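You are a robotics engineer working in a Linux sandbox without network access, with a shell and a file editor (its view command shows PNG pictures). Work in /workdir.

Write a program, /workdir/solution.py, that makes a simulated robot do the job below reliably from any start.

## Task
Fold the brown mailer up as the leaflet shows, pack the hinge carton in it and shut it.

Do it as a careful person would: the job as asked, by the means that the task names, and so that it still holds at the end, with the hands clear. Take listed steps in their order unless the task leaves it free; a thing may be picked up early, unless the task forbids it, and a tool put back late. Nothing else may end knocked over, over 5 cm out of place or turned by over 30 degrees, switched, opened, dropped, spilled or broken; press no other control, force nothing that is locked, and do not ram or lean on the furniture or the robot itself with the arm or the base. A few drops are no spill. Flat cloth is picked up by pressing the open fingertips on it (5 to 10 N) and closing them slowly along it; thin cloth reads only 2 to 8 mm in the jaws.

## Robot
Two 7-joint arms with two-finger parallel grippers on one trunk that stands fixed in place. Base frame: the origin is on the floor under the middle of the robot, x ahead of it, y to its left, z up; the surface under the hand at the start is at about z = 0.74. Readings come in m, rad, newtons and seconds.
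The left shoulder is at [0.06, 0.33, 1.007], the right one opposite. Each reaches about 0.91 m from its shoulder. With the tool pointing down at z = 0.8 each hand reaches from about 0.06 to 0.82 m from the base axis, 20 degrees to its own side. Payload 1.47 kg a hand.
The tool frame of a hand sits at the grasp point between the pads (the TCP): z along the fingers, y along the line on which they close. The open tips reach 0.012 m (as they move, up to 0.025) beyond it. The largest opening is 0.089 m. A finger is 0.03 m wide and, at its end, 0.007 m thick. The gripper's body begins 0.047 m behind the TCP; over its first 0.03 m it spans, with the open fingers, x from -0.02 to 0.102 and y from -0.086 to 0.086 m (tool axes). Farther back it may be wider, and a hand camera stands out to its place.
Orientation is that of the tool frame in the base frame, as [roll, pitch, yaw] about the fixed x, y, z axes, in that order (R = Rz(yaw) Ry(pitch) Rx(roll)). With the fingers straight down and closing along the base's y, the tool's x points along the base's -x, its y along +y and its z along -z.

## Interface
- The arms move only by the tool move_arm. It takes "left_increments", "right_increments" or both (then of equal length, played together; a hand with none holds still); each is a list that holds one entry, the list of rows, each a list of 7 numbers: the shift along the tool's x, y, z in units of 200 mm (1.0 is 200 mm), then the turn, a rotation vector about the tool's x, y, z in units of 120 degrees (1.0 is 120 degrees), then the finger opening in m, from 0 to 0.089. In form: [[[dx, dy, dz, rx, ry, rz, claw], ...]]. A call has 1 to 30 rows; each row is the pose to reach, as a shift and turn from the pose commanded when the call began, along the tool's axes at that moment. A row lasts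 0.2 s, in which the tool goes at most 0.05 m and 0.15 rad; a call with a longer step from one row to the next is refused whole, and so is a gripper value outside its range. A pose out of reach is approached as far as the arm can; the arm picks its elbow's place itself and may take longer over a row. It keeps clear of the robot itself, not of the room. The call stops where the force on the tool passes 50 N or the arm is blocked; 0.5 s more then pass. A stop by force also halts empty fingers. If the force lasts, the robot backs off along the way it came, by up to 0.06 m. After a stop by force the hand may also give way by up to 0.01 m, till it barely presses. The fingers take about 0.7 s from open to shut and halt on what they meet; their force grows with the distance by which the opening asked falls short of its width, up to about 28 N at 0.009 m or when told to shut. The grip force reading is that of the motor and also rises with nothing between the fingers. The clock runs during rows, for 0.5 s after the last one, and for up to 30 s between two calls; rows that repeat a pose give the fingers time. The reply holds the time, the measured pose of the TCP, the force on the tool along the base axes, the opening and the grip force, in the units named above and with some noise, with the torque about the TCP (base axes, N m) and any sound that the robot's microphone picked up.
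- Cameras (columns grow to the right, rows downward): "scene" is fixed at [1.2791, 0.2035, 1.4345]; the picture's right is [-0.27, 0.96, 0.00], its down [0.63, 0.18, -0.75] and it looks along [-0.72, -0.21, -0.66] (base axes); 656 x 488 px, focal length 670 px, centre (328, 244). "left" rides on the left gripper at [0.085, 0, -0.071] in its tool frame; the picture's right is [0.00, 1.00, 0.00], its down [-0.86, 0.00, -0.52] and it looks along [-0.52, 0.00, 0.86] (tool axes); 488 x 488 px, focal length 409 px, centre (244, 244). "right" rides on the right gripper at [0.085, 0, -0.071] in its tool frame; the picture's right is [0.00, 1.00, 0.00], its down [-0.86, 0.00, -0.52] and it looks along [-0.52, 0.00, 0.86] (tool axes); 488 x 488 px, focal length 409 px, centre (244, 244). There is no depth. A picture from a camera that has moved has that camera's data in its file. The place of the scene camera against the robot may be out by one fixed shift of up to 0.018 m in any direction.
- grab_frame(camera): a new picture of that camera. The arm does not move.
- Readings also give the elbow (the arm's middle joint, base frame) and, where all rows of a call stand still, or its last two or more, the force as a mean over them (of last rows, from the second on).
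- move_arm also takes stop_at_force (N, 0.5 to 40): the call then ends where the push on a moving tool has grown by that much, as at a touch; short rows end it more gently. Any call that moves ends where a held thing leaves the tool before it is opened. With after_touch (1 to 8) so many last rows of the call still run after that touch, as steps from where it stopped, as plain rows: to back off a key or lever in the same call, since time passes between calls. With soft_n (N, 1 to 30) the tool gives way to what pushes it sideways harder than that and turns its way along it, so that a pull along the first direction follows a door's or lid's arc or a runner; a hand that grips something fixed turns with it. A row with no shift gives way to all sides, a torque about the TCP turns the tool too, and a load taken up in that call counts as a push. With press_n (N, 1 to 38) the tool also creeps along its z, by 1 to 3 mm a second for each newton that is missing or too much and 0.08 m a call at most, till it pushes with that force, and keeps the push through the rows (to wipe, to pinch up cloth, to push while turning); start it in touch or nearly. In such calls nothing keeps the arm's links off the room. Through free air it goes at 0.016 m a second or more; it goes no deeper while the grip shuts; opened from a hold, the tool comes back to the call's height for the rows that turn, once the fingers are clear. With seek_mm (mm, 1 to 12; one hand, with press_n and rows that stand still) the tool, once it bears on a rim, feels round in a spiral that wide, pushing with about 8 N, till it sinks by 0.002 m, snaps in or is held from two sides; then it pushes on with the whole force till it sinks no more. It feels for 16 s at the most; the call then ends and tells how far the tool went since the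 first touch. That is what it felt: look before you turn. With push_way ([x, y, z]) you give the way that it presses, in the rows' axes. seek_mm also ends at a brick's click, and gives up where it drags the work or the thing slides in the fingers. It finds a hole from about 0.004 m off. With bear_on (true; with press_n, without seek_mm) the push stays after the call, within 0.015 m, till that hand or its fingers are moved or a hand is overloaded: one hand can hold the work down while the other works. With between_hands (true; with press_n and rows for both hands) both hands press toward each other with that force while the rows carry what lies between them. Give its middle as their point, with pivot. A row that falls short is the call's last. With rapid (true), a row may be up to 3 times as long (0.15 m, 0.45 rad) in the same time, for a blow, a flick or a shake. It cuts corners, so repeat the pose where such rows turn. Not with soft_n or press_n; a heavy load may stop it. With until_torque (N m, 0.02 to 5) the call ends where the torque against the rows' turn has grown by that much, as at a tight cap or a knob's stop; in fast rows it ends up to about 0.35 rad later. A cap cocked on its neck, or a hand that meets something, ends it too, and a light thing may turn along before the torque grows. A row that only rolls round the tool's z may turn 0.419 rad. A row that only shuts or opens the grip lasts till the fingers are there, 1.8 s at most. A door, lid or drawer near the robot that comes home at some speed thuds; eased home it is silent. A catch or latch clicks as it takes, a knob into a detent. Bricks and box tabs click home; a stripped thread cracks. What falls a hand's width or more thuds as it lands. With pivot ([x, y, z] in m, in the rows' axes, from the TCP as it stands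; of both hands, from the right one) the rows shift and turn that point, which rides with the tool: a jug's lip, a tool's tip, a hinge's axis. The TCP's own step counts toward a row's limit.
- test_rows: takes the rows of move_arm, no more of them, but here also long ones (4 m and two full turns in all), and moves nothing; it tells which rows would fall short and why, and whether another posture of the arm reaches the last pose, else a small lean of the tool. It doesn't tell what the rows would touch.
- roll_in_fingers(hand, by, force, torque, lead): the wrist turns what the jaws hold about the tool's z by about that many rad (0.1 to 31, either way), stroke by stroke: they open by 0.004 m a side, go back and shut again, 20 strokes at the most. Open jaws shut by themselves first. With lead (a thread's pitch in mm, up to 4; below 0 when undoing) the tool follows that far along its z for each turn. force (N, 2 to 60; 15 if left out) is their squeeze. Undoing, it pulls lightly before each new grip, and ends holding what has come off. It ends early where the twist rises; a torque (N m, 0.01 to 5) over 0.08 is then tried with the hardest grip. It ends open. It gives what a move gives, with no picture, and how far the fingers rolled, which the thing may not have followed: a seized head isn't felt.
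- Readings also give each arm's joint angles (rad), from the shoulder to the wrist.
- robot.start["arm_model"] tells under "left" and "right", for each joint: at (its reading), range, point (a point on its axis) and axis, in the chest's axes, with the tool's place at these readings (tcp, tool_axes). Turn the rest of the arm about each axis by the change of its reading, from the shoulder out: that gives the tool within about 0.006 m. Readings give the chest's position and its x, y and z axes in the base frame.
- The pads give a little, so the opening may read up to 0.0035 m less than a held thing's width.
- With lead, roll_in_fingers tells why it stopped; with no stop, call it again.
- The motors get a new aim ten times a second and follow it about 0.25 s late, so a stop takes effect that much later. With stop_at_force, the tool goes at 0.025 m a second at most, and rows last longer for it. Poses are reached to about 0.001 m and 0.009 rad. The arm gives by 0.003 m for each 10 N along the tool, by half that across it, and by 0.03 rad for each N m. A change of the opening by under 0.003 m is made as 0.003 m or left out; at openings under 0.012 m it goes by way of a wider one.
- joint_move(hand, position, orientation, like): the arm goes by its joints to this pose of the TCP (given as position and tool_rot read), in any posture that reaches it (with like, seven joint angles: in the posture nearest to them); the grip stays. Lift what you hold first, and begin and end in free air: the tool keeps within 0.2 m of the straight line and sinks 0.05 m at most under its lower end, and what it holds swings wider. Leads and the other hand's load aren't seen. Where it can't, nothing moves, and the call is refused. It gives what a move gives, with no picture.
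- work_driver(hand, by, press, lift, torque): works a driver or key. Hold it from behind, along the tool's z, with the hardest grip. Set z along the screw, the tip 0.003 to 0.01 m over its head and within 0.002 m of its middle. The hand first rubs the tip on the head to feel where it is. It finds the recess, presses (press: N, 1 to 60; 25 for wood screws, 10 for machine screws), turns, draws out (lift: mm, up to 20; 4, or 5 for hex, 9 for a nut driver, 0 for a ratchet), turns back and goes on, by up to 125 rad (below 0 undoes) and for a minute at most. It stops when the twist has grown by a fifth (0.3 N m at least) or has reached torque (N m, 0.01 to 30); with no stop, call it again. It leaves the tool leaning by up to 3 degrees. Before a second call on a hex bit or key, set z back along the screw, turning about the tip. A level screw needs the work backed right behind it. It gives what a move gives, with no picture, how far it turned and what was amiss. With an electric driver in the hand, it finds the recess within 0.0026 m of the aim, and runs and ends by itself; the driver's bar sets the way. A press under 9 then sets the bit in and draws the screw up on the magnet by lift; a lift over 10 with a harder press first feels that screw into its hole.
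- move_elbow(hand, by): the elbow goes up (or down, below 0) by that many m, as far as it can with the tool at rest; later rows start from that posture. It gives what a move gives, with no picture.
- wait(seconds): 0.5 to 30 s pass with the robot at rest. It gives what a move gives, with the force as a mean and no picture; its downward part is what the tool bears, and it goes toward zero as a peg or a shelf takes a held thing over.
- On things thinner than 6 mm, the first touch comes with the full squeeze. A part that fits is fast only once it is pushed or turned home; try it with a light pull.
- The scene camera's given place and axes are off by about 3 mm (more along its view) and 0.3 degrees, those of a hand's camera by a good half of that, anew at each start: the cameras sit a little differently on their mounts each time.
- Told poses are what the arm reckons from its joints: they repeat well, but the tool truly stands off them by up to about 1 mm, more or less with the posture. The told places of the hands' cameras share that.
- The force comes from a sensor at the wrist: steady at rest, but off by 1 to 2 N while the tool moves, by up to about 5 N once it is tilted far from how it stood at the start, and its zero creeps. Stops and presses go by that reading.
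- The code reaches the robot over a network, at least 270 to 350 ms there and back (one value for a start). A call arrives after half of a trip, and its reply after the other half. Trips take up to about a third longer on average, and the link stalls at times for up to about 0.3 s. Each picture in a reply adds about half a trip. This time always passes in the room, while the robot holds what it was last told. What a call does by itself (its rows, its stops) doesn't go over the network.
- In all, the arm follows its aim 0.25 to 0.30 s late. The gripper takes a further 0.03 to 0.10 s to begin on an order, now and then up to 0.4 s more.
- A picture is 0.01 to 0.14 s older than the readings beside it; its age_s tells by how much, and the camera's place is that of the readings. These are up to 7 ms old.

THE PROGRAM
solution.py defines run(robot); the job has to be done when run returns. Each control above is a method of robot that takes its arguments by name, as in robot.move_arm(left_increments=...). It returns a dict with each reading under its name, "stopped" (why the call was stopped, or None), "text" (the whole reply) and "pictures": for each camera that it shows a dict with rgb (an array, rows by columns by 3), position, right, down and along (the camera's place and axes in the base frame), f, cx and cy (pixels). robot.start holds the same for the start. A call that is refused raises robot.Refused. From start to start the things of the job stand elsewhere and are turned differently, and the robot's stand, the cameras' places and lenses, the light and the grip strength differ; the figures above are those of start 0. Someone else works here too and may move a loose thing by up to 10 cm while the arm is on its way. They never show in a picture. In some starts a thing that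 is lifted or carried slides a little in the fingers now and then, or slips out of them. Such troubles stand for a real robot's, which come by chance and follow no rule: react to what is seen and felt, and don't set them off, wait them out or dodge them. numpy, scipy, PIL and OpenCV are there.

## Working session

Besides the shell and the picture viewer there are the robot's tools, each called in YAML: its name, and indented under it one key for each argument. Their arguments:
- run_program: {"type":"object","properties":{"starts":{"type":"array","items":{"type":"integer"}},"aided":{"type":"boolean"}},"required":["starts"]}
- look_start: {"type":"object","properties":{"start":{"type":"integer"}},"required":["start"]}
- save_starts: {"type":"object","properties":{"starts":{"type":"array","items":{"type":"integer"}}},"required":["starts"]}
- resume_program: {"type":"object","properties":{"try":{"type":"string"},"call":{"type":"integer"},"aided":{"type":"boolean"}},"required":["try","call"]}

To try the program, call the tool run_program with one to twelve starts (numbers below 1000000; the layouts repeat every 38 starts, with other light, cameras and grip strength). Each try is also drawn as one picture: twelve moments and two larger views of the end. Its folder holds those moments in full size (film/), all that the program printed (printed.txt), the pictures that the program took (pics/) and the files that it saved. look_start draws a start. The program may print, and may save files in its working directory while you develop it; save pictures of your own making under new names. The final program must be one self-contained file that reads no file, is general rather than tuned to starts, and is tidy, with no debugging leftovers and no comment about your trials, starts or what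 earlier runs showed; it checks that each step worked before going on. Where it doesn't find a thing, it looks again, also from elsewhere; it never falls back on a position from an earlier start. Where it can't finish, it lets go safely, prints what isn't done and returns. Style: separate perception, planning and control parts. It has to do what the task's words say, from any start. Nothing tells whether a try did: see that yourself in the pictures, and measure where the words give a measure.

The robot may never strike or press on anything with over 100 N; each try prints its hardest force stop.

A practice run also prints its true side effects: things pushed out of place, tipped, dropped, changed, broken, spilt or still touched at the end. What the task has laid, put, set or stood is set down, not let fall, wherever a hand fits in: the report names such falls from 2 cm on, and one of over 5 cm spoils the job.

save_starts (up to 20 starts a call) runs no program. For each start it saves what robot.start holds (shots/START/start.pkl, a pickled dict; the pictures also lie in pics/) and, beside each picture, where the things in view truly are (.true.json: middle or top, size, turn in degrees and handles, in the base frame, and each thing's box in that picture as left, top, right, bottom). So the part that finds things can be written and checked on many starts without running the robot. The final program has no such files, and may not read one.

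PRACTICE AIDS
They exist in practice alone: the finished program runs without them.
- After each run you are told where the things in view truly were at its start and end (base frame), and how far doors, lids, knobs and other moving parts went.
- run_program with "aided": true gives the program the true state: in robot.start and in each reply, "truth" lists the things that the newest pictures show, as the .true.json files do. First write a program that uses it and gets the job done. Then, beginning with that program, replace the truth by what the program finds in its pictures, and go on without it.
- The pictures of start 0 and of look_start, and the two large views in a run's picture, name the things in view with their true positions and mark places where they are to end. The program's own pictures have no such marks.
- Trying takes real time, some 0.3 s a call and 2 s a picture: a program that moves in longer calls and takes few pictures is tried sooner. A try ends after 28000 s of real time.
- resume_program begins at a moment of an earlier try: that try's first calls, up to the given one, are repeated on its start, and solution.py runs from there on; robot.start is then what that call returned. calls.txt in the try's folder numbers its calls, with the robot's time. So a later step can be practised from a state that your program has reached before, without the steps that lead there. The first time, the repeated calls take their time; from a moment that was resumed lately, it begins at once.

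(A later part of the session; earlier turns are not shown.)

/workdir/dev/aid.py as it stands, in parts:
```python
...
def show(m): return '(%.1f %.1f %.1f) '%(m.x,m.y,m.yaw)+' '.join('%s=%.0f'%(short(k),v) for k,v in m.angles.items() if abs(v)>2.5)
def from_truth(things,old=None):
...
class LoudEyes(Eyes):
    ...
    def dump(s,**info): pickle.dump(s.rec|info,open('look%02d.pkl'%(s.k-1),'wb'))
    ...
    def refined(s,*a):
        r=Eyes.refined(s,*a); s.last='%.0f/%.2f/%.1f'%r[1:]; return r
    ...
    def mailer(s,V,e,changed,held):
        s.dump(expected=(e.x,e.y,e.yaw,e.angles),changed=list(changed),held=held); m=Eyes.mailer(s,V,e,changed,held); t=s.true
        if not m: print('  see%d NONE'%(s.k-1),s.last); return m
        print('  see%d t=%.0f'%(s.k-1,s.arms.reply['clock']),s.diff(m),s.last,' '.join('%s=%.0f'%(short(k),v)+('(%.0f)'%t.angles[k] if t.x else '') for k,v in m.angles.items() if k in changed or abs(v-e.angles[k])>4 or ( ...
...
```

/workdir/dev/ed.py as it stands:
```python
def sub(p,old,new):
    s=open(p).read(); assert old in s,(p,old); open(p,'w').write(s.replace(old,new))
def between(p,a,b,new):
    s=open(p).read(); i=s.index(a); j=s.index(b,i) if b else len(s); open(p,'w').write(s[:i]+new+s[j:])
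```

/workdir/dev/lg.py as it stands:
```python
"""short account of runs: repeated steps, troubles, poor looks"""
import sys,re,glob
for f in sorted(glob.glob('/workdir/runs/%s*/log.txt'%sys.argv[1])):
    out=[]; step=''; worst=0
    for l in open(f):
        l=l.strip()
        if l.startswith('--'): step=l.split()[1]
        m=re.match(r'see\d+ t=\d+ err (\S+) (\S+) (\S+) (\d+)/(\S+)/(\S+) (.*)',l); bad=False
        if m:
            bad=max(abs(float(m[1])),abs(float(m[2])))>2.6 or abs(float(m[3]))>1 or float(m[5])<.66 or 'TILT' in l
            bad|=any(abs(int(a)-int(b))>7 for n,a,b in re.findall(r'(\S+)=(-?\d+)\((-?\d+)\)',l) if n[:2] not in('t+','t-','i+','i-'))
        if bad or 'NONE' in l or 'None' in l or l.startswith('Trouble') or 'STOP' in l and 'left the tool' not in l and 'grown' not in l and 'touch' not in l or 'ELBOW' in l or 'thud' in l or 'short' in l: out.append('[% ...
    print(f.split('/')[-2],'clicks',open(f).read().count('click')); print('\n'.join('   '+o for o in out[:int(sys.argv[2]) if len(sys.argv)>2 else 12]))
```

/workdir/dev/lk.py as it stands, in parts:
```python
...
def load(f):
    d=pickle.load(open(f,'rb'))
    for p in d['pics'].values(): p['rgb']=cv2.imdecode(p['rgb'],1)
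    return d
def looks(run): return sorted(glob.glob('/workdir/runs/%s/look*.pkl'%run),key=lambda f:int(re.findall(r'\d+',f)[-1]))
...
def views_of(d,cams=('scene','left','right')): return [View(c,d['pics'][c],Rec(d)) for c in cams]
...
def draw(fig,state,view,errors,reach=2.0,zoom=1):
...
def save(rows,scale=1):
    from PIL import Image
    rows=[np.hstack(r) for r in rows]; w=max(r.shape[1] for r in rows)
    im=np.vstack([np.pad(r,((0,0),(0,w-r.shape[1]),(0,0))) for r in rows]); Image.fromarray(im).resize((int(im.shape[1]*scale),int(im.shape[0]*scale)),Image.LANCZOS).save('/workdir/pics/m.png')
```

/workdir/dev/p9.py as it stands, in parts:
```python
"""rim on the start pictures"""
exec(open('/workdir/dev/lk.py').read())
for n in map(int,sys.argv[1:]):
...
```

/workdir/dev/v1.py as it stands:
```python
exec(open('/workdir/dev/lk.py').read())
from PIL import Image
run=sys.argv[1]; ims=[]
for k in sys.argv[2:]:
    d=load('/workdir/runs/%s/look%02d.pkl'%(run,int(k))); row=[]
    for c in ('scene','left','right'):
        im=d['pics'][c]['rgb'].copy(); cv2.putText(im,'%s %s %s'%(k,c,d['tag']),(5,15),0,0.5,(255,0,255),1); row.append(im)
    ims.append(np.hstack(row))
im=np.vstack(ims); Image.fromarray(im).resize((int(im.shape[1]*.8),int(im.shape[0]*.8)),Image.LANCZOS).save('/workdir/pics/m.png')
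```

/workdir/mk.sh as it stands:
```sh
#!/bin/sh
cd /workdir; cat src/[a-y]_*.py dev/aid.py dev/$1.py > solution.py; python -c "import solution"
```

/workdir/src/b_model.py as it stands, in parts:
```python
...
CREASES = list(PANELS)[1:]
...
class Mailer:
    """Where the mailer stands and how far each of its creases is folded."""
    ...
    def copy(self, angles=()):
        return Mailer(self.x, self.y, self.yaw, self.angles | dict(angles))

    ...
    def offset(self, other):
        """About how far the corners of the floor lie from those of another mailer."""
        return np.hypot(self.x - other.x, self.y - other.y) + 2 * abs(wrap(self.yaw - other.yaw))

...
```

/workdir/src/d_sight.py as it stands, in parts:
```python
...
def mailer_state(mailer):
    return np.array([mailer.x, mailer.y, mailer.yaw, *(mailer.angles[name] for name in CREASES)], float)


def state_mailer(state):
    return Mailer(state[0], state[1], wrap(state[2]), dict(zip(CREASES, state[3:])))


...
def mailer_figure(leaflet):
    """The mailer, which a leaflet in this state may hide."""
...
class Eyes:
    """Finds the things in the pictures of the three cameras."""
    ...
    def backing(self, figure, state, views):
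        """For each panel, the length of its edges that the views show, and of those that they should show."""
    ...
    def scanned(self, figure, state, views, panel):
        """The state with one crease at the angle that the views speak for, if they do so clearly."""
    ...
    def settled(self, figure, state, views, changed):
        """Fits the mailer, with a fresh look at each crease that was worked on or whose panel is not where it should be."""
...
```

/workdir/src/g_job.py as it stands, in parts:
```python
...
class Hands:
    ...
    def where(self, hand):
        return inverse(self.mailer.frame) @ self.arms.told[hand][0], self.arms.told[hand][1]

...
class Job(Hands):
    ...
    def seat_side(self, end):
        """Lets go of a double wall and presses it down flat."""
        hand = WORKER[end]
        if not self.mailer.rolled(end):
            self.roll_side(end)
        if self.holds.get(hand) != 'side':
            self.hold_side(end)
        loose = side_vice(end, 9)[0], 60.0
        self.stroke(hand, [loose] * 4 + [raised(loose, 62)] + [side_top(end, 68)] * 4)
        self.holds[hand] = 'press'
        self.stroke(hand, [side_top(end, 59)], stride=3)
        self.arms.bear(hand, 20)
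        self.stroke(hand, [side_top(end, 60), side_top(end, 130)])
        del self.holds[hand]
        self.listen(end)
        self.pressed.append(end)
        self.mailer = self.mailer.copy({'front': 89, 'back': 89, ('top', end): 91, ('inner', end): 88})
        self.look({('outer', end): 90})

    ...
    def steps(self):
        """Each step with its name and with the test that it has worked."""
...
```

```bash
cd /workdir && sed -i 's/self.arms.bear(hand, 20)$/self.arms.bear(hand, 20 if end in self.pressed else 14)/' src/g_job.py && grep -n "arms.bear" src/g_job.py; sed -n '/^-- 8 /,/^-- 11 /p' runs/047_start36/log.txt | cut -c1-170; for s in 3 4 36 31 5 6 7; do grep -B4 -m1 -A0 -- "-- 17" runs/047_start$s/log.txt | head -1 | cut -c1-150;  grep -B5 -m1 -A0 -- "-- 17" runs/047_start$s/log.txt | head -1 | cut -c1-150; done
```

```text
129:        self.arms.bear(hand, force)
450:        self.arms.bear(hand, 20 if end in self.pressed else 14)
-- 8 left outer wall t=334
   338 l[-156.6 -103.7  258.2] F[0.7 0.2 0.6] g0.0 box [-0.2  0.8] -0 t0 
   343 l[-215.    25.2   -4.3] F[0.3 0.2 0.7] g0.0 box [-0.2  0.8] -0 t0 back=51
   345 l[-209.7   25.    -5. ] F[0.4 0.2 0.6] g0.0 box [-0.2  0.8] -0 t0 
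   346 l[-205.1   24.8   -4.9] F[-6.8  0.3  0.5] g0.0 box [3.6 1.8] -0 t0 
   347 l[-205.1   24.8   -4.8] F[-6.8  0.2  0.4] g0.0 box [3.6 1.8] -0 t0 
   348 l[-205.1   24.7   -4.4] F[-6.2  0.5  0.5] g0.0 box [3.6 1.8] -0 t0 
   355 l[-145.    25.3   79.2] F[-3.   0.9  2.5] g0.0 box [2.7 1.6] -0 t0 o-=73 t-=-14 i-=-27
   358 l[-88.9  24.9  89.6] F[-0.2  0.1  0.2] g0.0 box [-0.2  0.8] -0 t0 fe-=93 be-=91 o-=90 t-=7 i-=1
   360 l[-216.3   24.7  128. ] F[0.6 0.1 0.3] g0.0 box [-0.2  0.8] -0 t0 fe-=89 be-=88 o-=46 t-=1 i-=-7
   362 l[-222.2   24.6  138.2] F[0.7 0.2 0.9] g87.5 box [-0.2  0.7] -0 t0 
  see17 t=366 err 0.7 -0.0 0.1 1662/0.79/1.0 o-=45(46) t-=-1(1) (521 36 -105) 
-- 9 right inner wall t=366
   370 l[-157.1 -103.8  258.3] F[0.6 0.2 0.5] g0.0 box [-0.7  0.8] -0 t0 
   378 l[-84.4  -2.8  40.9] F[ 0. -6. 14.] g0.0 box [-0.7  0.8] -0 t0 back=88 be-=85
   379 l[-84.1  -2.8  40.5] F[-0.6 -4.  17.2] g0.0 box [-0.7  0.8] -0 t0 
   380 l[-84.1  -3.   40.3] F[ 0.3 -0.7 16.9] g0.0 box [-0.7  0.8] -0 t0 
   382 r[ 42.7  51.2 136.7] F[-0.1 -0.3 -0.5] g19.9/0N box [-0.7  0.8] -0 t0 
   384 r[ 43.9  51.5 149.2] F[ 0.2 -0.3  0. ] g87.8 box [-0.7  0.8] -0 t0 
  see18 t=386 err -0.3 0.0 -0.1 1941/0.88/0.9 front=91(91) back=87(88) (521 37 -105) 
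   391 r[188.9 -12.4 258.2] F[-0.4 -0.  -0.3] g0.0 box [ 0.3 -0. ] 0 t0 
   399 r[81.1 25.4 89.3] F[ 0.4 -0.8 -0.1] g0.0 box [ 0.3 -0. ] 0 t0 be+=90 o+=90 t+=17 i+=3
   406 r[70.5 12.9 27.4] F[-0.6 -0.3  2. ] g47.9/1N box [0.1 1. ] 0 t0 t+=99 i+=26
   408 r[69.4 13.6  8. ] F[ 1.9 -0.5  4.5] g43.7/1N box [0.1 1. ] 0 t0 i+=48
   409 r[73.6 13.   6.2] F[-0.3  1.4  0. ] g33.3/2N box [0.1 1. ] 0 t1 i+=54
   410 r[76.7 12.9  6.7] F[ 2.4 -0.8  0. ] g27.3/4N box [0.1 1. ] 0 t0 t+=82 i+=79
   412 r[79.6 13.2  6.6] F[1.9 0.1 0.1] g20.6/5N box [0.1 1. ] 0 t1 i+=86
   413 r[80.9 13.2  6.1] F[-0.1  1.   0.1] g18.5/5N box [0.1 1. ] 0 t1 t+=77 i+=93
   415 r[83.3 12.6  6.6] F[-0.2 -0.4  0.1] g14.0/0N STOP stopped in row 1 (right hand): the held thing left the tool; the commanded pose  HEARD click box [0.1 1. ] 0 t0 t
   416 r[83.4 12.6  6.5] F[-0.  -0.3  0.1] g14.0/0N box [0.1 1. ] 0 t0 
   419 r[84.9 12.8  6.6] F[-0.8 -0.8 -0.1] g9.5/1N STOP stopped in row 1 (right hand): the held thing left the tool; the commanded pose  box [0.1 1. ] 0 t0 t+=83
   420 r[84.9 12.8  6.7] F[-0.5 -0.9  0.2] g9.5/1N box [0.1 1. ] 0 t0 
   421 r[84.9 12.8  6.6] F[-0.3 -0.8  0.1] g9.1/22N box [0.1 1. ] 0 t0 
-- 10 left inner wall t=421
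   424 l[-82.4   1.9 173.6] F[0.5 0.5 0.1] g0.0 box [0.1 1. ] 0 t0 
   425 l[-81.5   4.1 185.7] F[0.3 0.4 0.4] g87.5 box [0.1 1. ] 0 t0 
  see19 t=428 err 2.0 0.1 0.1 1451/0.79/0.9 back=88(89) (522 35 -105) 
   432 l[-158.4 -104.7  258.6] F[0.7 0.4 0.7] g0.0 box [-2.  -0.1] -0 t0 
   440 l[-82.1  24.5  88.7] F[-0.6  1.   1.1] g0.0 box [-1.   0.2] -0 t1 be-=90 o-=90 t-=9 i-=11
   447 l[-70.2  12.8  26.8] F[1.7 0.6 2. ] g47.9/1N box [-2.  -0.1] -0 t0 t-=99 i-=26
   449 l[-69.8  14.2   8.7] F[-1.6 -0.2  5.1] g44.8/1N box [-1.   0.2] -0 t0 i-=47
   451 l[-75.9  13.8   7.6] F[-1.7  0.1  3.6] g29.7/0N box [-1.   0.2] -0 t0 i-=56
   452 l[-77.7  13.    7.6] F[-1.   1.7  3. ] g27.3/3N box [-0.7 -0.8] -0 t0 i-=60
   454 l[-80.6  13.1   7.3] F[-2.   0.9  3.2] g20.6/5N box [-0.7 -0.8] -0 t0 t-=81 i-=85
   455 l[-82.3  13.4   7.4] F[-2.3  1.4  3.1] g17.1/18N box [-0.7 -0.8] -0 t0 t-=74 i-=97
   456 l[-84.1  12.8   5.9] F[-1.7  0.6  1.2] g13.6/1N HEARD click box [-1.   0.2] -0 t0 t-=81
   458 l[-85.2  12.7   5.9] F[-0.8  0.3  0.6] g13.3/1N box [-2.  -0.1] -0 t0 
   460 l[-85.9  12.7   6.2] F[-1.9  0.1  0.6] g9.1/21N box [-1.   0.2] -0 t0 t-=83
-- 11 right tab t=460
   710 l[ -0.8  94.8 153.9] F[ 0.4  0.4 -0.2] g59.6 box [ 0.6 -7.7] -1 t0 tuck=51
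   707 l[-0.5  1.3 24.1] F[-0.4 -0.2 -0.1] g50.0 STOP stopped in row 3 (left hand): the force on the tool changed by as much as was as box [-0.4  0.3]
   688 l[ -0.4  94.9 150.8] F[-0.4  0.4 -0.8] g59.1 box [ 0.4 -1.5] -0 t0 tuck=50
   684 l[-0.3  2.5 24.4] F[-1.2 -0.6  2.1] g49.9/28N box [-0.6 -0.5] -0 t1 
   698 l[ -0.1  94.6 153.4] F[ 0.3  0.5 -0.2] g59.5 box [-0.3 -7.7] -1 t0 tuck=50
   695 l[ 0.3  1.4 24.1] F[0.6 0.8 0. ] g50.0 STOP stopped in row 3 (left hand): the force on the tool changed by as much as was as box [-0.4  0.3] 0 
   799 l[  0.4  94.5 150.8] F[ 1.1  0.1 -0.7] g59.6 box [ 0.1 -5.4] -1 t0 tuck=51
   796 l[-0.4  1.9 23.4] F[ 0.4 -0.7  2.1] g50.0 box [-0.6  0.6] -0 t0 
   688 l[  0.5  95.  154.1] F[ 0.3  0.6 -0.6] g59.1 box [-2. -9.] 0 t0 tuck=50
   684 l[ 0.3  1.7 24.7] F[-0.   0.1 -0.8] g50.1 STOP stopped in row 3 (left hand): the force on the tool changed by as much as was as box [-1.2 -0.5]
   713 l[ -0.1  94.8 150.6] F[-0.1 -0.5 -1.1] g59.2 box [ 0.8 -2.3] -1 t0 tuck=50
   710 l[ 0.1  2.6 24.2] F[-0.8 -0.2  1.7] g50.0 box [-0.2 -0.3] 0 t1 
   707 l[  0.1  94.3 151.3] F[-0.8 -0.   0. ] g59.2 box [-1.2 -0.7] -1 t0 back=89 tuck=49
   703 l[ 0.1  1.7 23.7] F[-0.9 -0.5  1.9] g50.0 box [-0.3  0.3] 0 t0 
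```

```bash
cd /workdir && sed -n '1,/^-- 1 /p' runs/047_start31/log.txt | cut -c1-170; python dev/v1.py 047_start31 5 6
```

```text
  blank0 err -1.3 -1.1 -0.5 323/0.09/3.2
  blank1 err -0.4 -1.1 -0.6 2639/0.99/3.3
  blank2 err 0.1 0.1 -0.6 2903/0.99/3.3
   (outlook rates -inf)
  blank3 err -0.2 -0.5 -0.4 2762/0.98/3.3
  calibrated 9 err -1.0 -1.5 -0.8 {'scene': array([-5.8, -2. , 21.3, -0.1,  0.2,  0.3]), 'left': array([-0.1,  1.4, -0.9,  0. , -0. ,  0.1]), 'right': array([ 0.1, -1.1, 
  rim 239 foot -147
  carton3 (array([ 891.9, -136.3,  753. ]), -99) true (array([ 896., -133.,  753.]), -97)
-- 0 front wall t=29
   38 l[-255.7  224.4  346.9] F[-0.   0.1 -0.3] g0.0 box [1.  1.6] 1 t0 
   42 r[-127.  -524.5  346.9] F[0.4 0.3 0.2] g0.0 box [1.  1.6] 1 t0 
  see4 t=46 err -0.9 -0.4 -0.8 1478/0.98/0.9  (614 117 -10) 
   50 r[ 30.4 -15.1   9.6] F[-1.1 -1.1  4.4] g0.0 box [1.  1.6] 1 t0 
   51 r[ 30.4 -15.1   9.4] F[-1.8 -1.6 14.7] g0.0 box [1.  1.6] 1 t0 
   52 r[ 30.4 -15.1   9.2] F[-5.  -4.4 23.5] g0.0 box [1.  1.6] 1 t0 
   53 r[ 30.4 -15.1   9.2] F[-3.8 -4.3 26.9] g0.0 box [1.  1.6] 1 t0 
   54 r[ 30.5 -15.1   9.3] F[-2.1 -1.4 27.4] g0.0 box [1.  1.6] 1 t0 
   57 l[30.  90.   3.8] F[-2.  -0.1  5.6] g0.0 box [1.  1.6] 1 t0 
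   59 l[ 30.1 117.1   9.2] F[ 0.1  0.2 -0.2] g0.0 box [1.  1.6] 1 t0 
   60 l[ 30.2 117.4   0.9] F[-0.7 -0.1  2.1] g0.0 box [1.  1.6] 1 t0 
   62 l[ 30.6 109.6   0.8] F[0.6 7.8 2.6] g0.0 box [1.  1.6] 1 t0 
   63 l[ 30.6 109.1   0.8] F[-0.8 11.4  3.4] g0.0 box [1.  1.6] 1 t0 
   64 l[ 30.9 109.    0.9] F[-0.8 11.8  3.3] g0.0 box [1.  1.6] 1 t0 
   70 l[ 30.1 118.   25.5] F[ 0.1  0.2 -0.3] g0.0 box [1.1 0.6] 1 t0 front=25
   77 l[31.7 28.1 32. ] F[-0.3  4.1  0.5] g0.0 box [1.1 0.6] 1 t0 front=132
   80 l[ 30.2  76.4 125.5] F[0.2 0.3 0. ] g0.0 box [1.1 0.6] 1 t0 front=72
   83 r[ 30.7 -21.7 128.8] F[ 0.3 -0.2  0.8] g0.0 box [1.1 0.6] 1 t0 
   84 l[ 30.8  84.9 132.9] F[ 0.2  0.4 -0.3] g87.7 box [1.1 0.6] 1 t0 
   89 r[ 29.9 -25.9 139.3] F[ 0.2 -0.1  0.1] g87.7 box [1.1 0.6] 1 t0 
  see5 t=91 err -0.7 -1.4 -0.5 3448/0.85/0.8 front=54(72) (614 115 -10) 
   98 l[-88.3 166.1 258. ] F[ 0.   0.3 -0.2] g0.0 box [0.7 1.4] 1 t0 
   104 r[-129.3 -523.3  347.3] F[-0.4  0.4  0.3] g0.0 box [0.7 1.4] 1 t0 
  see6 t=107 err 0.1 -0.7 -0.6 1062/0.78/1.2 front=55(72) (615 115 -10) 
   113 r[ 30.2 -14.8   9.7] F[-0.9 -1.2  4.1] g0.0 box [0.7 1.4] 1 t0 
   115 r[ 30.1 -14.8   9.5] F[-1.8 -1.7 14.7] g0.0 box [0.7 1.4] 1 t0 
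   116 r[ 30.2 -14.8   9.3] F[-4.9 -4.5 23.1] g0.0 box [0.7 1.4] 1 t0 
   117 r[ 30.2 -14.8   9.3] F[-3.7 -3.1 25.4] g0.0 box [0.7 1.4] 1 t0 
   118 r[ 30.4 -14.6   9.2] F[-1.6 -1.9 27.9] g0.0 box [0.7 1.4] 1 t0 
   125 l[29.9 28.4 30.7] F[-0.3  4.   0.9] g0.0 box [0.7 1.4] 1 t0 front=134
   129 l[ 30.4  76.8 124.8] F[ 0.2  0.3 -0.3] g0.0 box [0.7 1.4] 1 t0 front=76
   131 r[ 30.4 -19.7 128.5] F[-0.4 -0.2  1.1] g0.0 box [0.7 1.4] 1 t0 
   134 l[ 30.2  86.2 134.5] F[ 0.2  0.3 -0.3] g88.4 box [0.7 1.4] 1 t0 
   138 r[ 30.  -24.  139.3] F[ 0.1 -0.4  0.4] g87.7 box [0.7 1.4] 1 t0 
  see7 t=140 err -0.2 -1.2 -0.5 3600/0.91/0.7 front=74(76) (615 115 -10) 
-- 1 back wall's crease t=140
```

View /workdir/pics/m.png

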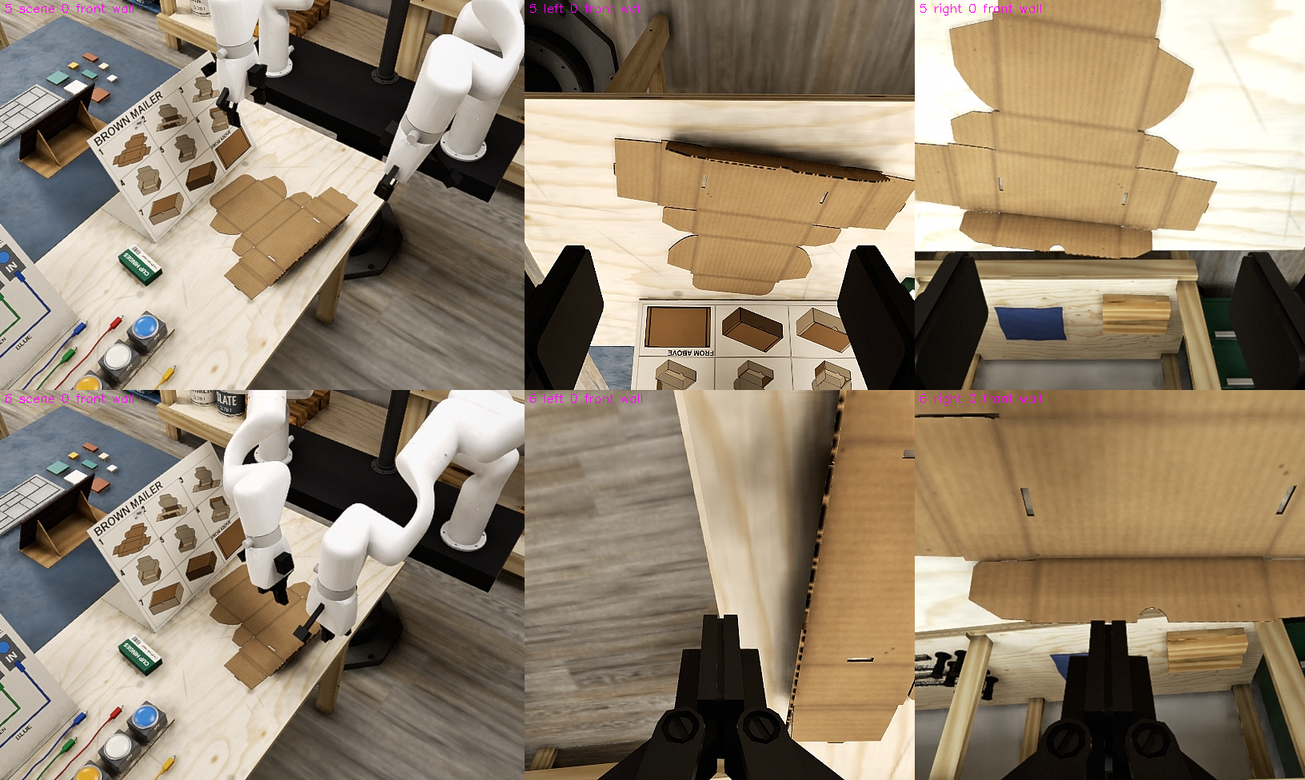

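```bash
cd /workdir && cat > dev/p10.py <<'EOF'
"""merit curve of one crease: run look crease"""
exec(open('/workdir/dev/lk.py').read())
d=load('runs/%s/look%02d.pkl'%(sys.argv[1],int(sys.argv[2]))); name=eval(sys.argv[3]); V=views_of(d); e=Eyes(None); e.errors,e.doubts,e.leaflet_state=d['errors'],d['doubts'],d['leaflet']
fig=mailer_figure(e.leaflet_state); m=Mailer(*d['expected']); st=mailer_state(m); k=CREASES.index(name)+3
print('expected',show(m),d['changed']); print('truth',show(from_truth(d['truth'],m)))
s1=e.refined(fig,st,V,(12,8,5,3),[6. if n in d['changed'] else 2. for n in CREASES])[0]; print('first',show(state_mailer(s1)))
for a in range(30,100,3):
    s=s1.copy(); s[k]=a; print(a,end=': ')
    for v in V:
        sh,du=e.backing(fig,s,[v]); print('%5.0f/%5.0f'%(sh.sum(),du.sum()),end=' ')
    sh,du=e.backing(fig,s,V); print('%.0f'%(sh-.7*du).sum())
rows=[]
for a in map(float,sys.argv[4:]):
    s=s1.copy(); s[k]=a; rows.append([draw(fig,s,v,e.errors) for v in V])
save(rows,.9)
EOF
OMP_NUM_THREADS=1 python dev/p10.py 047_start31 5 "'front'" 54 72
```

```text
expected (613.8 115.6 -9.8) front=73 ['front']
truth (615.0 116.0 -9.0) front=72
first (614.1 114.8 -9.5) front=70
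30:  1389/ 1640  1310/ 1604  1279/ 1346 764
33:  1410/ 1640  1310/ 1614  1289/ 1340 793
36:  1432/ 1639  1314/ 1608  1301/ 1336 839
39:  1448/ 1648  1353/ 1611  1304/ 1336 890
42:  1460/ 1651  1396/ 1616  1306/ 1336 940
45:  1466/ 1642  1435/ 1630  1302/ 1330 981
48:  1517/ 1646  1442/ 1628  1307/ 1330 1043
51:  1551/ 1656  1478/ 1626  1299/ 1316 1110
54:  1571/ 1664  1533/ 1652  1283/ 1296 1159
57:  1558/ 1664  1328/ 1365  1271/ 1280 1141
60:  1481/ 1663  1263/ 1300  1271/ 1280 1045
63:  1405/ 1670  1506/ 1613  1150/ 1157 953
66:  1294/ 1405  1425/ 1609  1150/ 1157 950
69:  1289/ 1400  1546/ 1610  1150/ 1157 1068
72:  1428/ 1576  1551/ 1610  1148/ 1157 1087
75:  1487/ 1645  1519/ 1602  1152/ 1167 1068
78:  1327/ 1637  1378/ 1602  1145/ 1177 759
81:  1305/ 1638  1380/ 1609  1036/ 1182 621
84:  1317/ 1644  1368/ 1607   980/ 1182 562
87:  1316/ 1638  1367/ 1605   954/ 1187 535
90:  1315/ 1638  1369/ 1602   926/ 1187 510
93:  1304/ 1637  1359/ 1599   920/ 1187 487
96:  1316/ 1640  1357/ 1596   920/ 1189 496
99:  1319/ 1634  1363/ 1596   919/ 1188 510
```

View /workdir/pics/m.png

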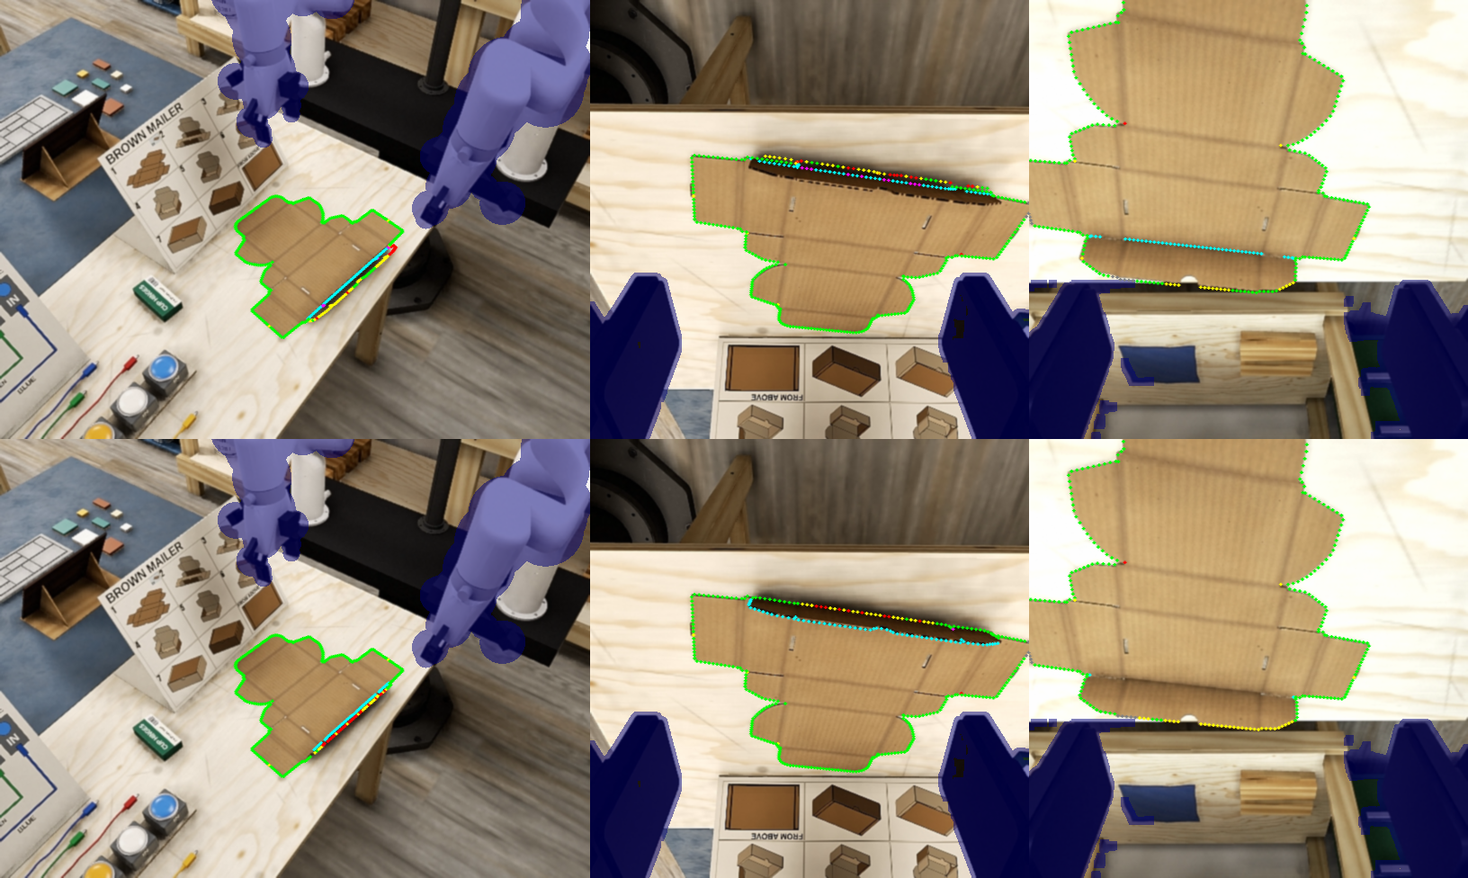

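```bash
cd /workdir && for f in 2 3 4 5 6 7; do echo "--- p$f"; head -1 dev/p$f.py; done; cat dev/p4.py; ls runs/046_start2 | head -60 | tr '\n' ' '
```

```text
--- p2
"""mailer tracking over the recorded looks of a run; own estimates carried forward"""
--- p3
"""merit of crease angles at the true pose, for the creases that were worked on (success) and for the next one (faked failure)"""
--- p4
"""is the along-view error a focal error? residuals at true poses"""
--- p5
"""margins: expected against best rival >12 deg away, on the look after (success) and before (faked failure) the stroke"""
--- p6
"""carton finding on start pictures after a calibration on the blank"""
--- p7
"""carton in recorded looks"""
"""is the along-view error a focal error? residuals at true poses"""
_n4=__name__; __name__='x'
exec(open('/workdir/dev/p3.py').read())
for r in sys.argv[1:]:
    e,fig,out=calib_all('045_start'+r)
    for cam in ('left','right','scene'):
        A=[];b=[];w=[]
        for d,t in out[:18]:
            if cam not in d['pics']: continue
            v=views_of(d,[cam])[0]; E=Edges(fig,mailer_state(t),v,e.errors,3.0)
            ok=E.bare&(E.contrast>.8); P=E.points[ok]; a=E.across[ok]
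            xy=P*(1,1,0); r2=((P[:,:2]/P[:,2:])**2).sum(1)
            A.append(np.column_stack([-a,-np.radians(np.cross(P,a)),(xy*a).sum(1)/100,(xy*a).sum(1)*r2/100,np.ones(len(P))])); b.append(E.offset[ok]); w.append(1/(0.1+E.pitch[ok]))
        A,b,w=map(np.concatenate,(A,b,w)); res=[]
        for cols in ([0,1,2,3,4,5],[0,1,2,3,4,5,8],[0,1,2,3,4,5,6,8],[0,1,2,3,4,5,6,7,8]):
            ww=w.copy(); P=np.diag(1/np.array([3,3,6,.3,.3,.3,2,5,1.])[cols]**2) if cam!='scene' else np.diag(1/np.array([1,1,1,.1,.1,.1,.5,5,1.])[cols]**2)
            for it in range(6):
                M=A[:,cols]; x=np.linalg.solve(M.T*ww**2@M+P,M.T*ww**2@b); rr=b-M@x; ww=w/(1+(rr/.7)**2)
            res.append('%.3f'%np.median(abs(rr)))
            if len(cols)>7: res.append('z %.1f '%(x[2]+e.errors[cam][2])+' '.join('%.2f'%q for q in x[6:]))
        print(r,cam,len(b),'z0 %.1f'%e.errors[cam][2],res)
calls.txt film film.png log.txt look00.pkl look01.pkl look02.pkl look03.pkl look04.pkl look05.pkl look06.pkl look07.pkl look08.pkl look09.pkl look10.pkl look11.pkl look12.pkl look13.pkl look14.pkl look15.pkl look16.pkl look17.pkl look18.pkl look19.pkl look20.pkl look21.pkl look22.pkl look23.pkl look24.pkl look25.pkl look26.pkl look27.pkl look28.pkl look29.pkl look30.pkl look31.pkl look32.pkl look33.pkl look34.pkl look35.pkl pics printed.txt solution.py state00.pkl state01.pkl state02.pkl state03.pkl state04.pkl state05.pkl state06.pkl state07.pkl state08.pkl state09.pkl state10.pkl state11.pkl state12.pkl state13.pkl state14.pkl state15.pkl state16.pkl 
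```

```bash
cd /workdir && cat > dev/p11.py <<'EOF'
"""scan tables for worked creases: true cases and faked failures -> /tmp/scan_RUN.pkl"""
exec(open('/workdir/dev/lk.py').read())
for run in sys.argv[1:]:
    out=[]; prev=None; T=None
    for f in looks(run):
        d=load(f)
        T=from_truth(d['truth'],T)
        if 'expected' not in d: continue
        V=views_of(d); e=Eyes(None); e.errors,e.doubts,e.leaflet_state=d['errors'],d['doubts'],d['leaflet']; fig=mailer_figure(e.leaflet_state); m=Mailer(*d['expected'])
        cases=[('ok',m,V,T)]
        if prev and len(d['changed'])>0 and prev[2].offset(m)<6: cases.append(('fail',prev[2].copy({k:m.angles[k] for k in d['changed']}),prev[0],prev[1]))
        for kind,mm,VV,TT in cases:
            if not d['changed'] or TT.tilt and TT.tilt>2: continue
            s1=e.refined(fig,mailer_state(mm),VV,(12,8,5,3),[6. if n in d['changed'] else 2. for n in CREASES])[0]
            name=d['changed'][0]; k=CREASES.index(name)+3; tab=[]
            for a in (s1[k],*steps(-6,126,3)):
                s=s1.copy(); s[k]=a; sh,du=e.backing(fig,s,VV); tab.append((a,sh.sum(),du.sum()))
            out.append((run,f[-6:-4],kind,name,TT.angles[name],np.array(tab)))
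        prev=V,T.copy(),Mailer(T.x,T.y,T.yaw,m.angles|{k:T.angles[k] for k in d['changed']}); prev[1].tilt=T.tilt
    pickle.dump(out,open('/tmp/scan_%s.pkl'%run,'wb'))
EOF
(OMP_NUM_THREADS=1 timeout 570 python dev/p11.py 047_start3 047_start4 047_start5 047_start6 047_start7 046_start9 046_start2 > /tmp/a.txt 2>&1 &  OMP_NUM_THREADS=1 timeout 570 python dev/p11.py 047_start31 047_start36 047_start37 046_start11 046_start12 046_start22 > /tmp/b.txt 2>&1; wait); cat /tmp/a.txt /tmp/b.txt; ls /tmp/scan_*
```

```text
/tmp/scan_046_start11.pkl
/tmp/scan_046_start12.pkl
/tmp/scan_046_start2.pkl
/tmp/scan_046_start22.pkl
/tmp/scan_046_start9.pkl
/tmp/scan_047_start3.pkl
/tmp/scan_047_start31.pkl
/tmp/scan_047_start36.pkl
/tmp/scan_047_start37.pkl
/tmp/scan_047_start4.pkl
/tmp/scan_047_start5.pkl
/tmp/scan_047_start6.pkl
/tmp/scan_047_start7.pkl
```

```bash
cd /workdir && cat > /tmp/an.py <<'EOF'
import pickle,glob,numpy as np
C=sum((pickle.load(open(f,'rb')) for f in sorted(glob.glob('/tmp/scan_*.pkl'))),[])
print(len(C),sum(c[2]=='ok' for c in C))
def ev(pen,gain,drop,verbose=False):
    bad={'ok':0,'fail':0}
    for run,k,kind,name,t,tab in C:
        m=tab[:,1]-pen*tab[:,2]; miss=tab[:,2]-tab[:,1]; ok=(m>m[0]+gain)&(miss<miss[0]-drop)
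        a=tab[np.where(ok,m,-1e9).argmax(),0] if ok.any() else tab[0,0]
        if abs(a-t)>11:
            bad[kind]+=1
            j=m.argmax()
            if verbose: print('  ',run,k,kind,name,'true %.0f exp %.0f got %.0f'%(t,tab[0,0],a),'best %.0f gain %.0f drop %.0f'%(tab[j,0],m[j]-m[0],miss[0]-miss[j]))
    return bad
for pen in (.6,.7,.8,.9):
    for gain in (15,30,50):
        print(pen,gain,[tuple(ev(pen,gain,drop).values()) for drop in (-999,0,15,30,50)])
ev(.7,30,-999,True); print(); ev(.7,30,15,True)
EOF
python /tmp/an.py
```

```text
466 233
0.6 15 [(3, 5), (3, 3), (2, 3), (2, 6), (2, 18)]
0.6 30 [(3, 6), (3, 5), (2, 5), (2, 6), (2, 18)]
0.6 50 [(3, 9), (3, 8), (2, 8), (2, 9), (2, 19)]
0.7 15 [(3, 4), (3, 3), (2, 3), (2, 6), (2, 18)]
0.7 30 [(3, 5), (3, 5), (2, 5), (2, 6), (2, 18)]
0.7 50 [(3, 10), (3, 10), (2, 10), (2, 10), (2, 19)]
0.8 15 [(3, 3), (3, 3), (2, 3), (2, 6), (2, 18)]
0.8 30 [(3, 5), (3, 5), (2, 5), (2, 6), (2, 18)]
0.8 50 [(2, 11), (2, 11), (2, 11), (2, 11), (2, 18)]
0.9 15 [(4, 2), (4, 2), (3, 2), (3, 5), (2, 17)]
0.9 30 [(2, 4), (2, 4), (2, 4), (2, 5), (2, 17)]
0.9 50 [(2, 14), (2, 14), (2, 14), (2, 14), (2, 17)]
   046_start11 29 ok ('wing', -1) true 0 exp 94 got 94 best 90 gain 1 drop -0
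   046_start22 26 fail ('wing', 1) true 0 exp 94 got 15 best 15 gain 71 drop 75
   046_start9 26 fail ('wing', 1) true 1 exp 94 got 94 best 3 gain 27 drop 28
   047_start31 05 ok front true 72 exp 70 got 54 best 54 gain 74 drop -69
   047_start36 24 ok ('wing', -1) true 0 exp 94 got 94 best 93 gain 2 drop 2
   047_start37 23 fail tuck true 1 exp 68 got 18 best 18 gain 329 drop 415
   047_start6 27 fail ('wing', 1) true 0 exp 94 got 94 best 3 gain 9 drop 9
   047_start7 26 fail ('wing', 1) true 0 exp 94 got 94 best -3 gain 20 drop 20

   046_start11 29 ok ('wing', -1) true 0 exp 94 got 94 best 90 gain 1 drop -0
   046_start22 26 fail ('wing', 1) true 0 exp 94 got 15 best 15 gain 71 drop 75
   046_start9 26 fail ('wing', 1) true 1 exp 94 got 94 best 3 gain 27 drop 28
   047_start36 24 ok ('wing', -1) true 0 exp 94 got 94 best 93 gain 2 drop 2
   047_start37 23 fail tuck true 1 exp 68 got 18 best 18 gain 329 drop 415
   047_start6 27 fail ('wing', 1) true 0 exp 94 got 94 best 3 gain 9 drop 9
   047_start7 26 fail ('wing', 1) true 0 exp 94 got 94 best -3 gain 20 drop 20
```

```bash
cd /workdir && cat > /tmp/e.py <<'EOF'
exec(open('/workdir/dev/ed.py').read())
S='/workdir/src/'
between(S+'d_sight.py','''    def scanned(''','''    def settled(''','''    def scanned(self, figure, state, views, panel):
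        """The state with one crease at the angle that the views speak for, if they do so clearly."""
        place = np.arange(len(state)) == panel + 2
        states = [state] + [np.where(place, angle, state) for angle in steps(-6, 126, 3)]
        shown, due = np.array([self.backing(figure, one, views) for one in states]).sum(axis=2).T
        merit, missed = shown - 0.7 * due, due - shown
        return states[np.where((merit > merit[0] + 15) & (missed < missed[0] - 15), merit, -np.inf).argmax()]

''')
EOF
python /tmp/e.py; for r in runs/046_* runs/047_*; do echo $r $(sed -n '/^-- 8 /,/^-- 9 /p' $r/log.txt | grep -E "^ +[0-9]+ l" | sed -n '2p' | cut -c7-32) "|" $(sed -n '/^-- 8 /,/^-- 9 /p' $r/log.txt | grep -E "^ +[0-9]+ l.* o-=" | sed 's/.*l\[/[/; s/ g0.0 box.* t[0-9] / /; s/[fb]e-=[0-9]* //g' | head -2); done
```

```text
runs/046_start11 l[-215.2 25.3 -4.1] F | [-143. 25.5 76.9] F[-1. -0.5 0. ] o-=47 t-=19 i-=11 [-88.2 25.1 89.2] F[-0.9 -0.1 0.4] o-=84 t-=17 i-=9
runs/046_start12 l[-214.9 25.3 -4.4] F | [-143.5 25.5 78.8] F[-2.5 -0.4 2. ] o-=43 t-=21 i-=13 [-88.9 25.2 89.4] F[-0.4 -0.3 -0.3] o-=85 t-=15 i-=6
runs/046_start2 l[-215.2 24.7 -3.8] F | [-144.2 26. 79.1] F[-4.1 -0. 1.8] o-=75 t-=-13 i-=-30 [-87.6 24.9 89.5] F[-1.4 -0.3 0.2] o-=91 t-=8 i-=2
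runs/046_start22 l[-214.6 24.8 -4.2] F | [-143. 24.9 79. ] F[-2.4 -0.3 3. ] o-=43 t-=21 i-=13 [-88.2 25. 89.5] F[-0.4 0.5 0.2] o-=86 t-=14 i-=6
runs/046_start3 l[-214.5 25.5 -4.2] F | [-143.4 25.4 78.2] F[-2.5 0.6 2.2] o-=42 t-=21 i-=14 [-89.1 24.6 89.7] F[-0.5 0.7 0.5] o-=86 t-=14 i-=5
runs/046_start9 l[-214.3 25.2 -4.3] F | [-141.8 25.2 77.2] F[-1.6 -1.2 0.4] o-=49 t-=15 i-=10 [-86.4 25.2 89.9] F[-1.5 -1.4 0.6] o-=86 t-=12 i-=8
runs/047_start3 l[-214.4 25.3 -4.8] F | [-143.4 25. 77.3] F[-0.5 0.4 -0.4] o-=52 t-=11 i-=10 [-88.7 25.6 90. ] F[-0.9 0.4 0.1] o-=87 t-=9 i-=8
runs/047_start31 l[-215.1 25.3 -4.3] F | [-143.8 24.9 77.3] F[-0.8 0.1 -0.5] o-=50 t-=18 i-=7 [-89.4 25. 89.4] F[-0.6 -0.1 0.1] o-=85 t-=16
runs/047_start36 l[-215. 25.2 -4.3] F | [-145. 25.3 79.2] F[-3. 0.9 2.5] o-=73 t-=-14 i-=-27 [-88.9 24.9 89.6] F[-0.2 0.1 0.2] o-=90 t-=7 i-=1
runs/047_start37 l[-215.1 24.7 -4.2] F | [-142.8 25.4 79. ] F[-3.2 -0.6 2.4] o-=43 t-=20 i-=13 [-87.9 25.3 90.3] F[-1.4 -0.3 -0.1] o-=86 t-=13 i-=6
runs/047_start4 l[-214.9 24.8 -3.8] F | [-144.5 25.7 78.9] F[-3.3 0. 2.7] o-=43 t-=20 i-=14 [-89.3 25.3 89.8] F[-1. 0.5 0. ] o-=86 t-=13 i-=6
runs/047_start5 l[-214.8 24.4 -4.9] F | [-143.8 24.9 77.2] F[-1.1 0.6 -0.2] o-=55 t-=8 i-=7 [-89.3 24.8 89.8] F[-1. 0.7 0.1] o-=89
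runs/047_start6 l[-214.7 24.8 -4. ] F | [-142.9 24.8 78.3] F[-1.8 0.8 0.9] back=52 o-=42 t-=24 i-=13 [-87. 25.3 89.9] F[-0.8 1.2 -0.1] o-=85 t-=17 i-=6
runs/047_start7 l[-215.4 24.2 -4.2] F | [-143.9 25. 78.4] F[-3.1 -0.8 2.6] o-=42 t-=21 i-=14 [-88.5 25. 90.1] F[-1. -0.3 0.6] o-=86 t-=14 i-=6
```

```bash
cd /workdir && sed -i "s/'grown' not in l and 'touch' not in l/'changed by as much' not in l/; s/or 'TILT' in l/or re.search('TILT ([2-9]|1\\\\d)',l) is not None/" dev/lg.py && python dev/lg.py 047_start3 && ./mk.sh e18
```

```text
047_start3 clicks 2

047_start31 clicks 2
   [0] see5 t=91 err -0.7 -1.4 -0.5 3448/0.85/0.8 front=54(72) (614 115 -10)
   [0] see6 t=107 err 0.1 -0.7 -0.6 1062/0.78/1.2 front=55(72) (615 115 -10)
047_start36 clicks 2
   [14] see24 t=563 err 1.7 0.6 0.4 1262/0.93/0.9 w-=94(0) (522 35 -105)
047_start37 clicks 2
   [16] Trouble with the packing: stopped in row 4 (left hand): the held thing left the tool; the commanded pose is now the measured one
/workdir/dev/lg.py:10: SyntaxWarning: invalid escape sequence '\d'
  bad=max(abs(float(m[1])),abs(float(m[2])))>2.6 or abs(float(m[3]))>1 or float(m[5])<.66 or re.search('TILT ([2-9]|1\d)',l) is not None
```

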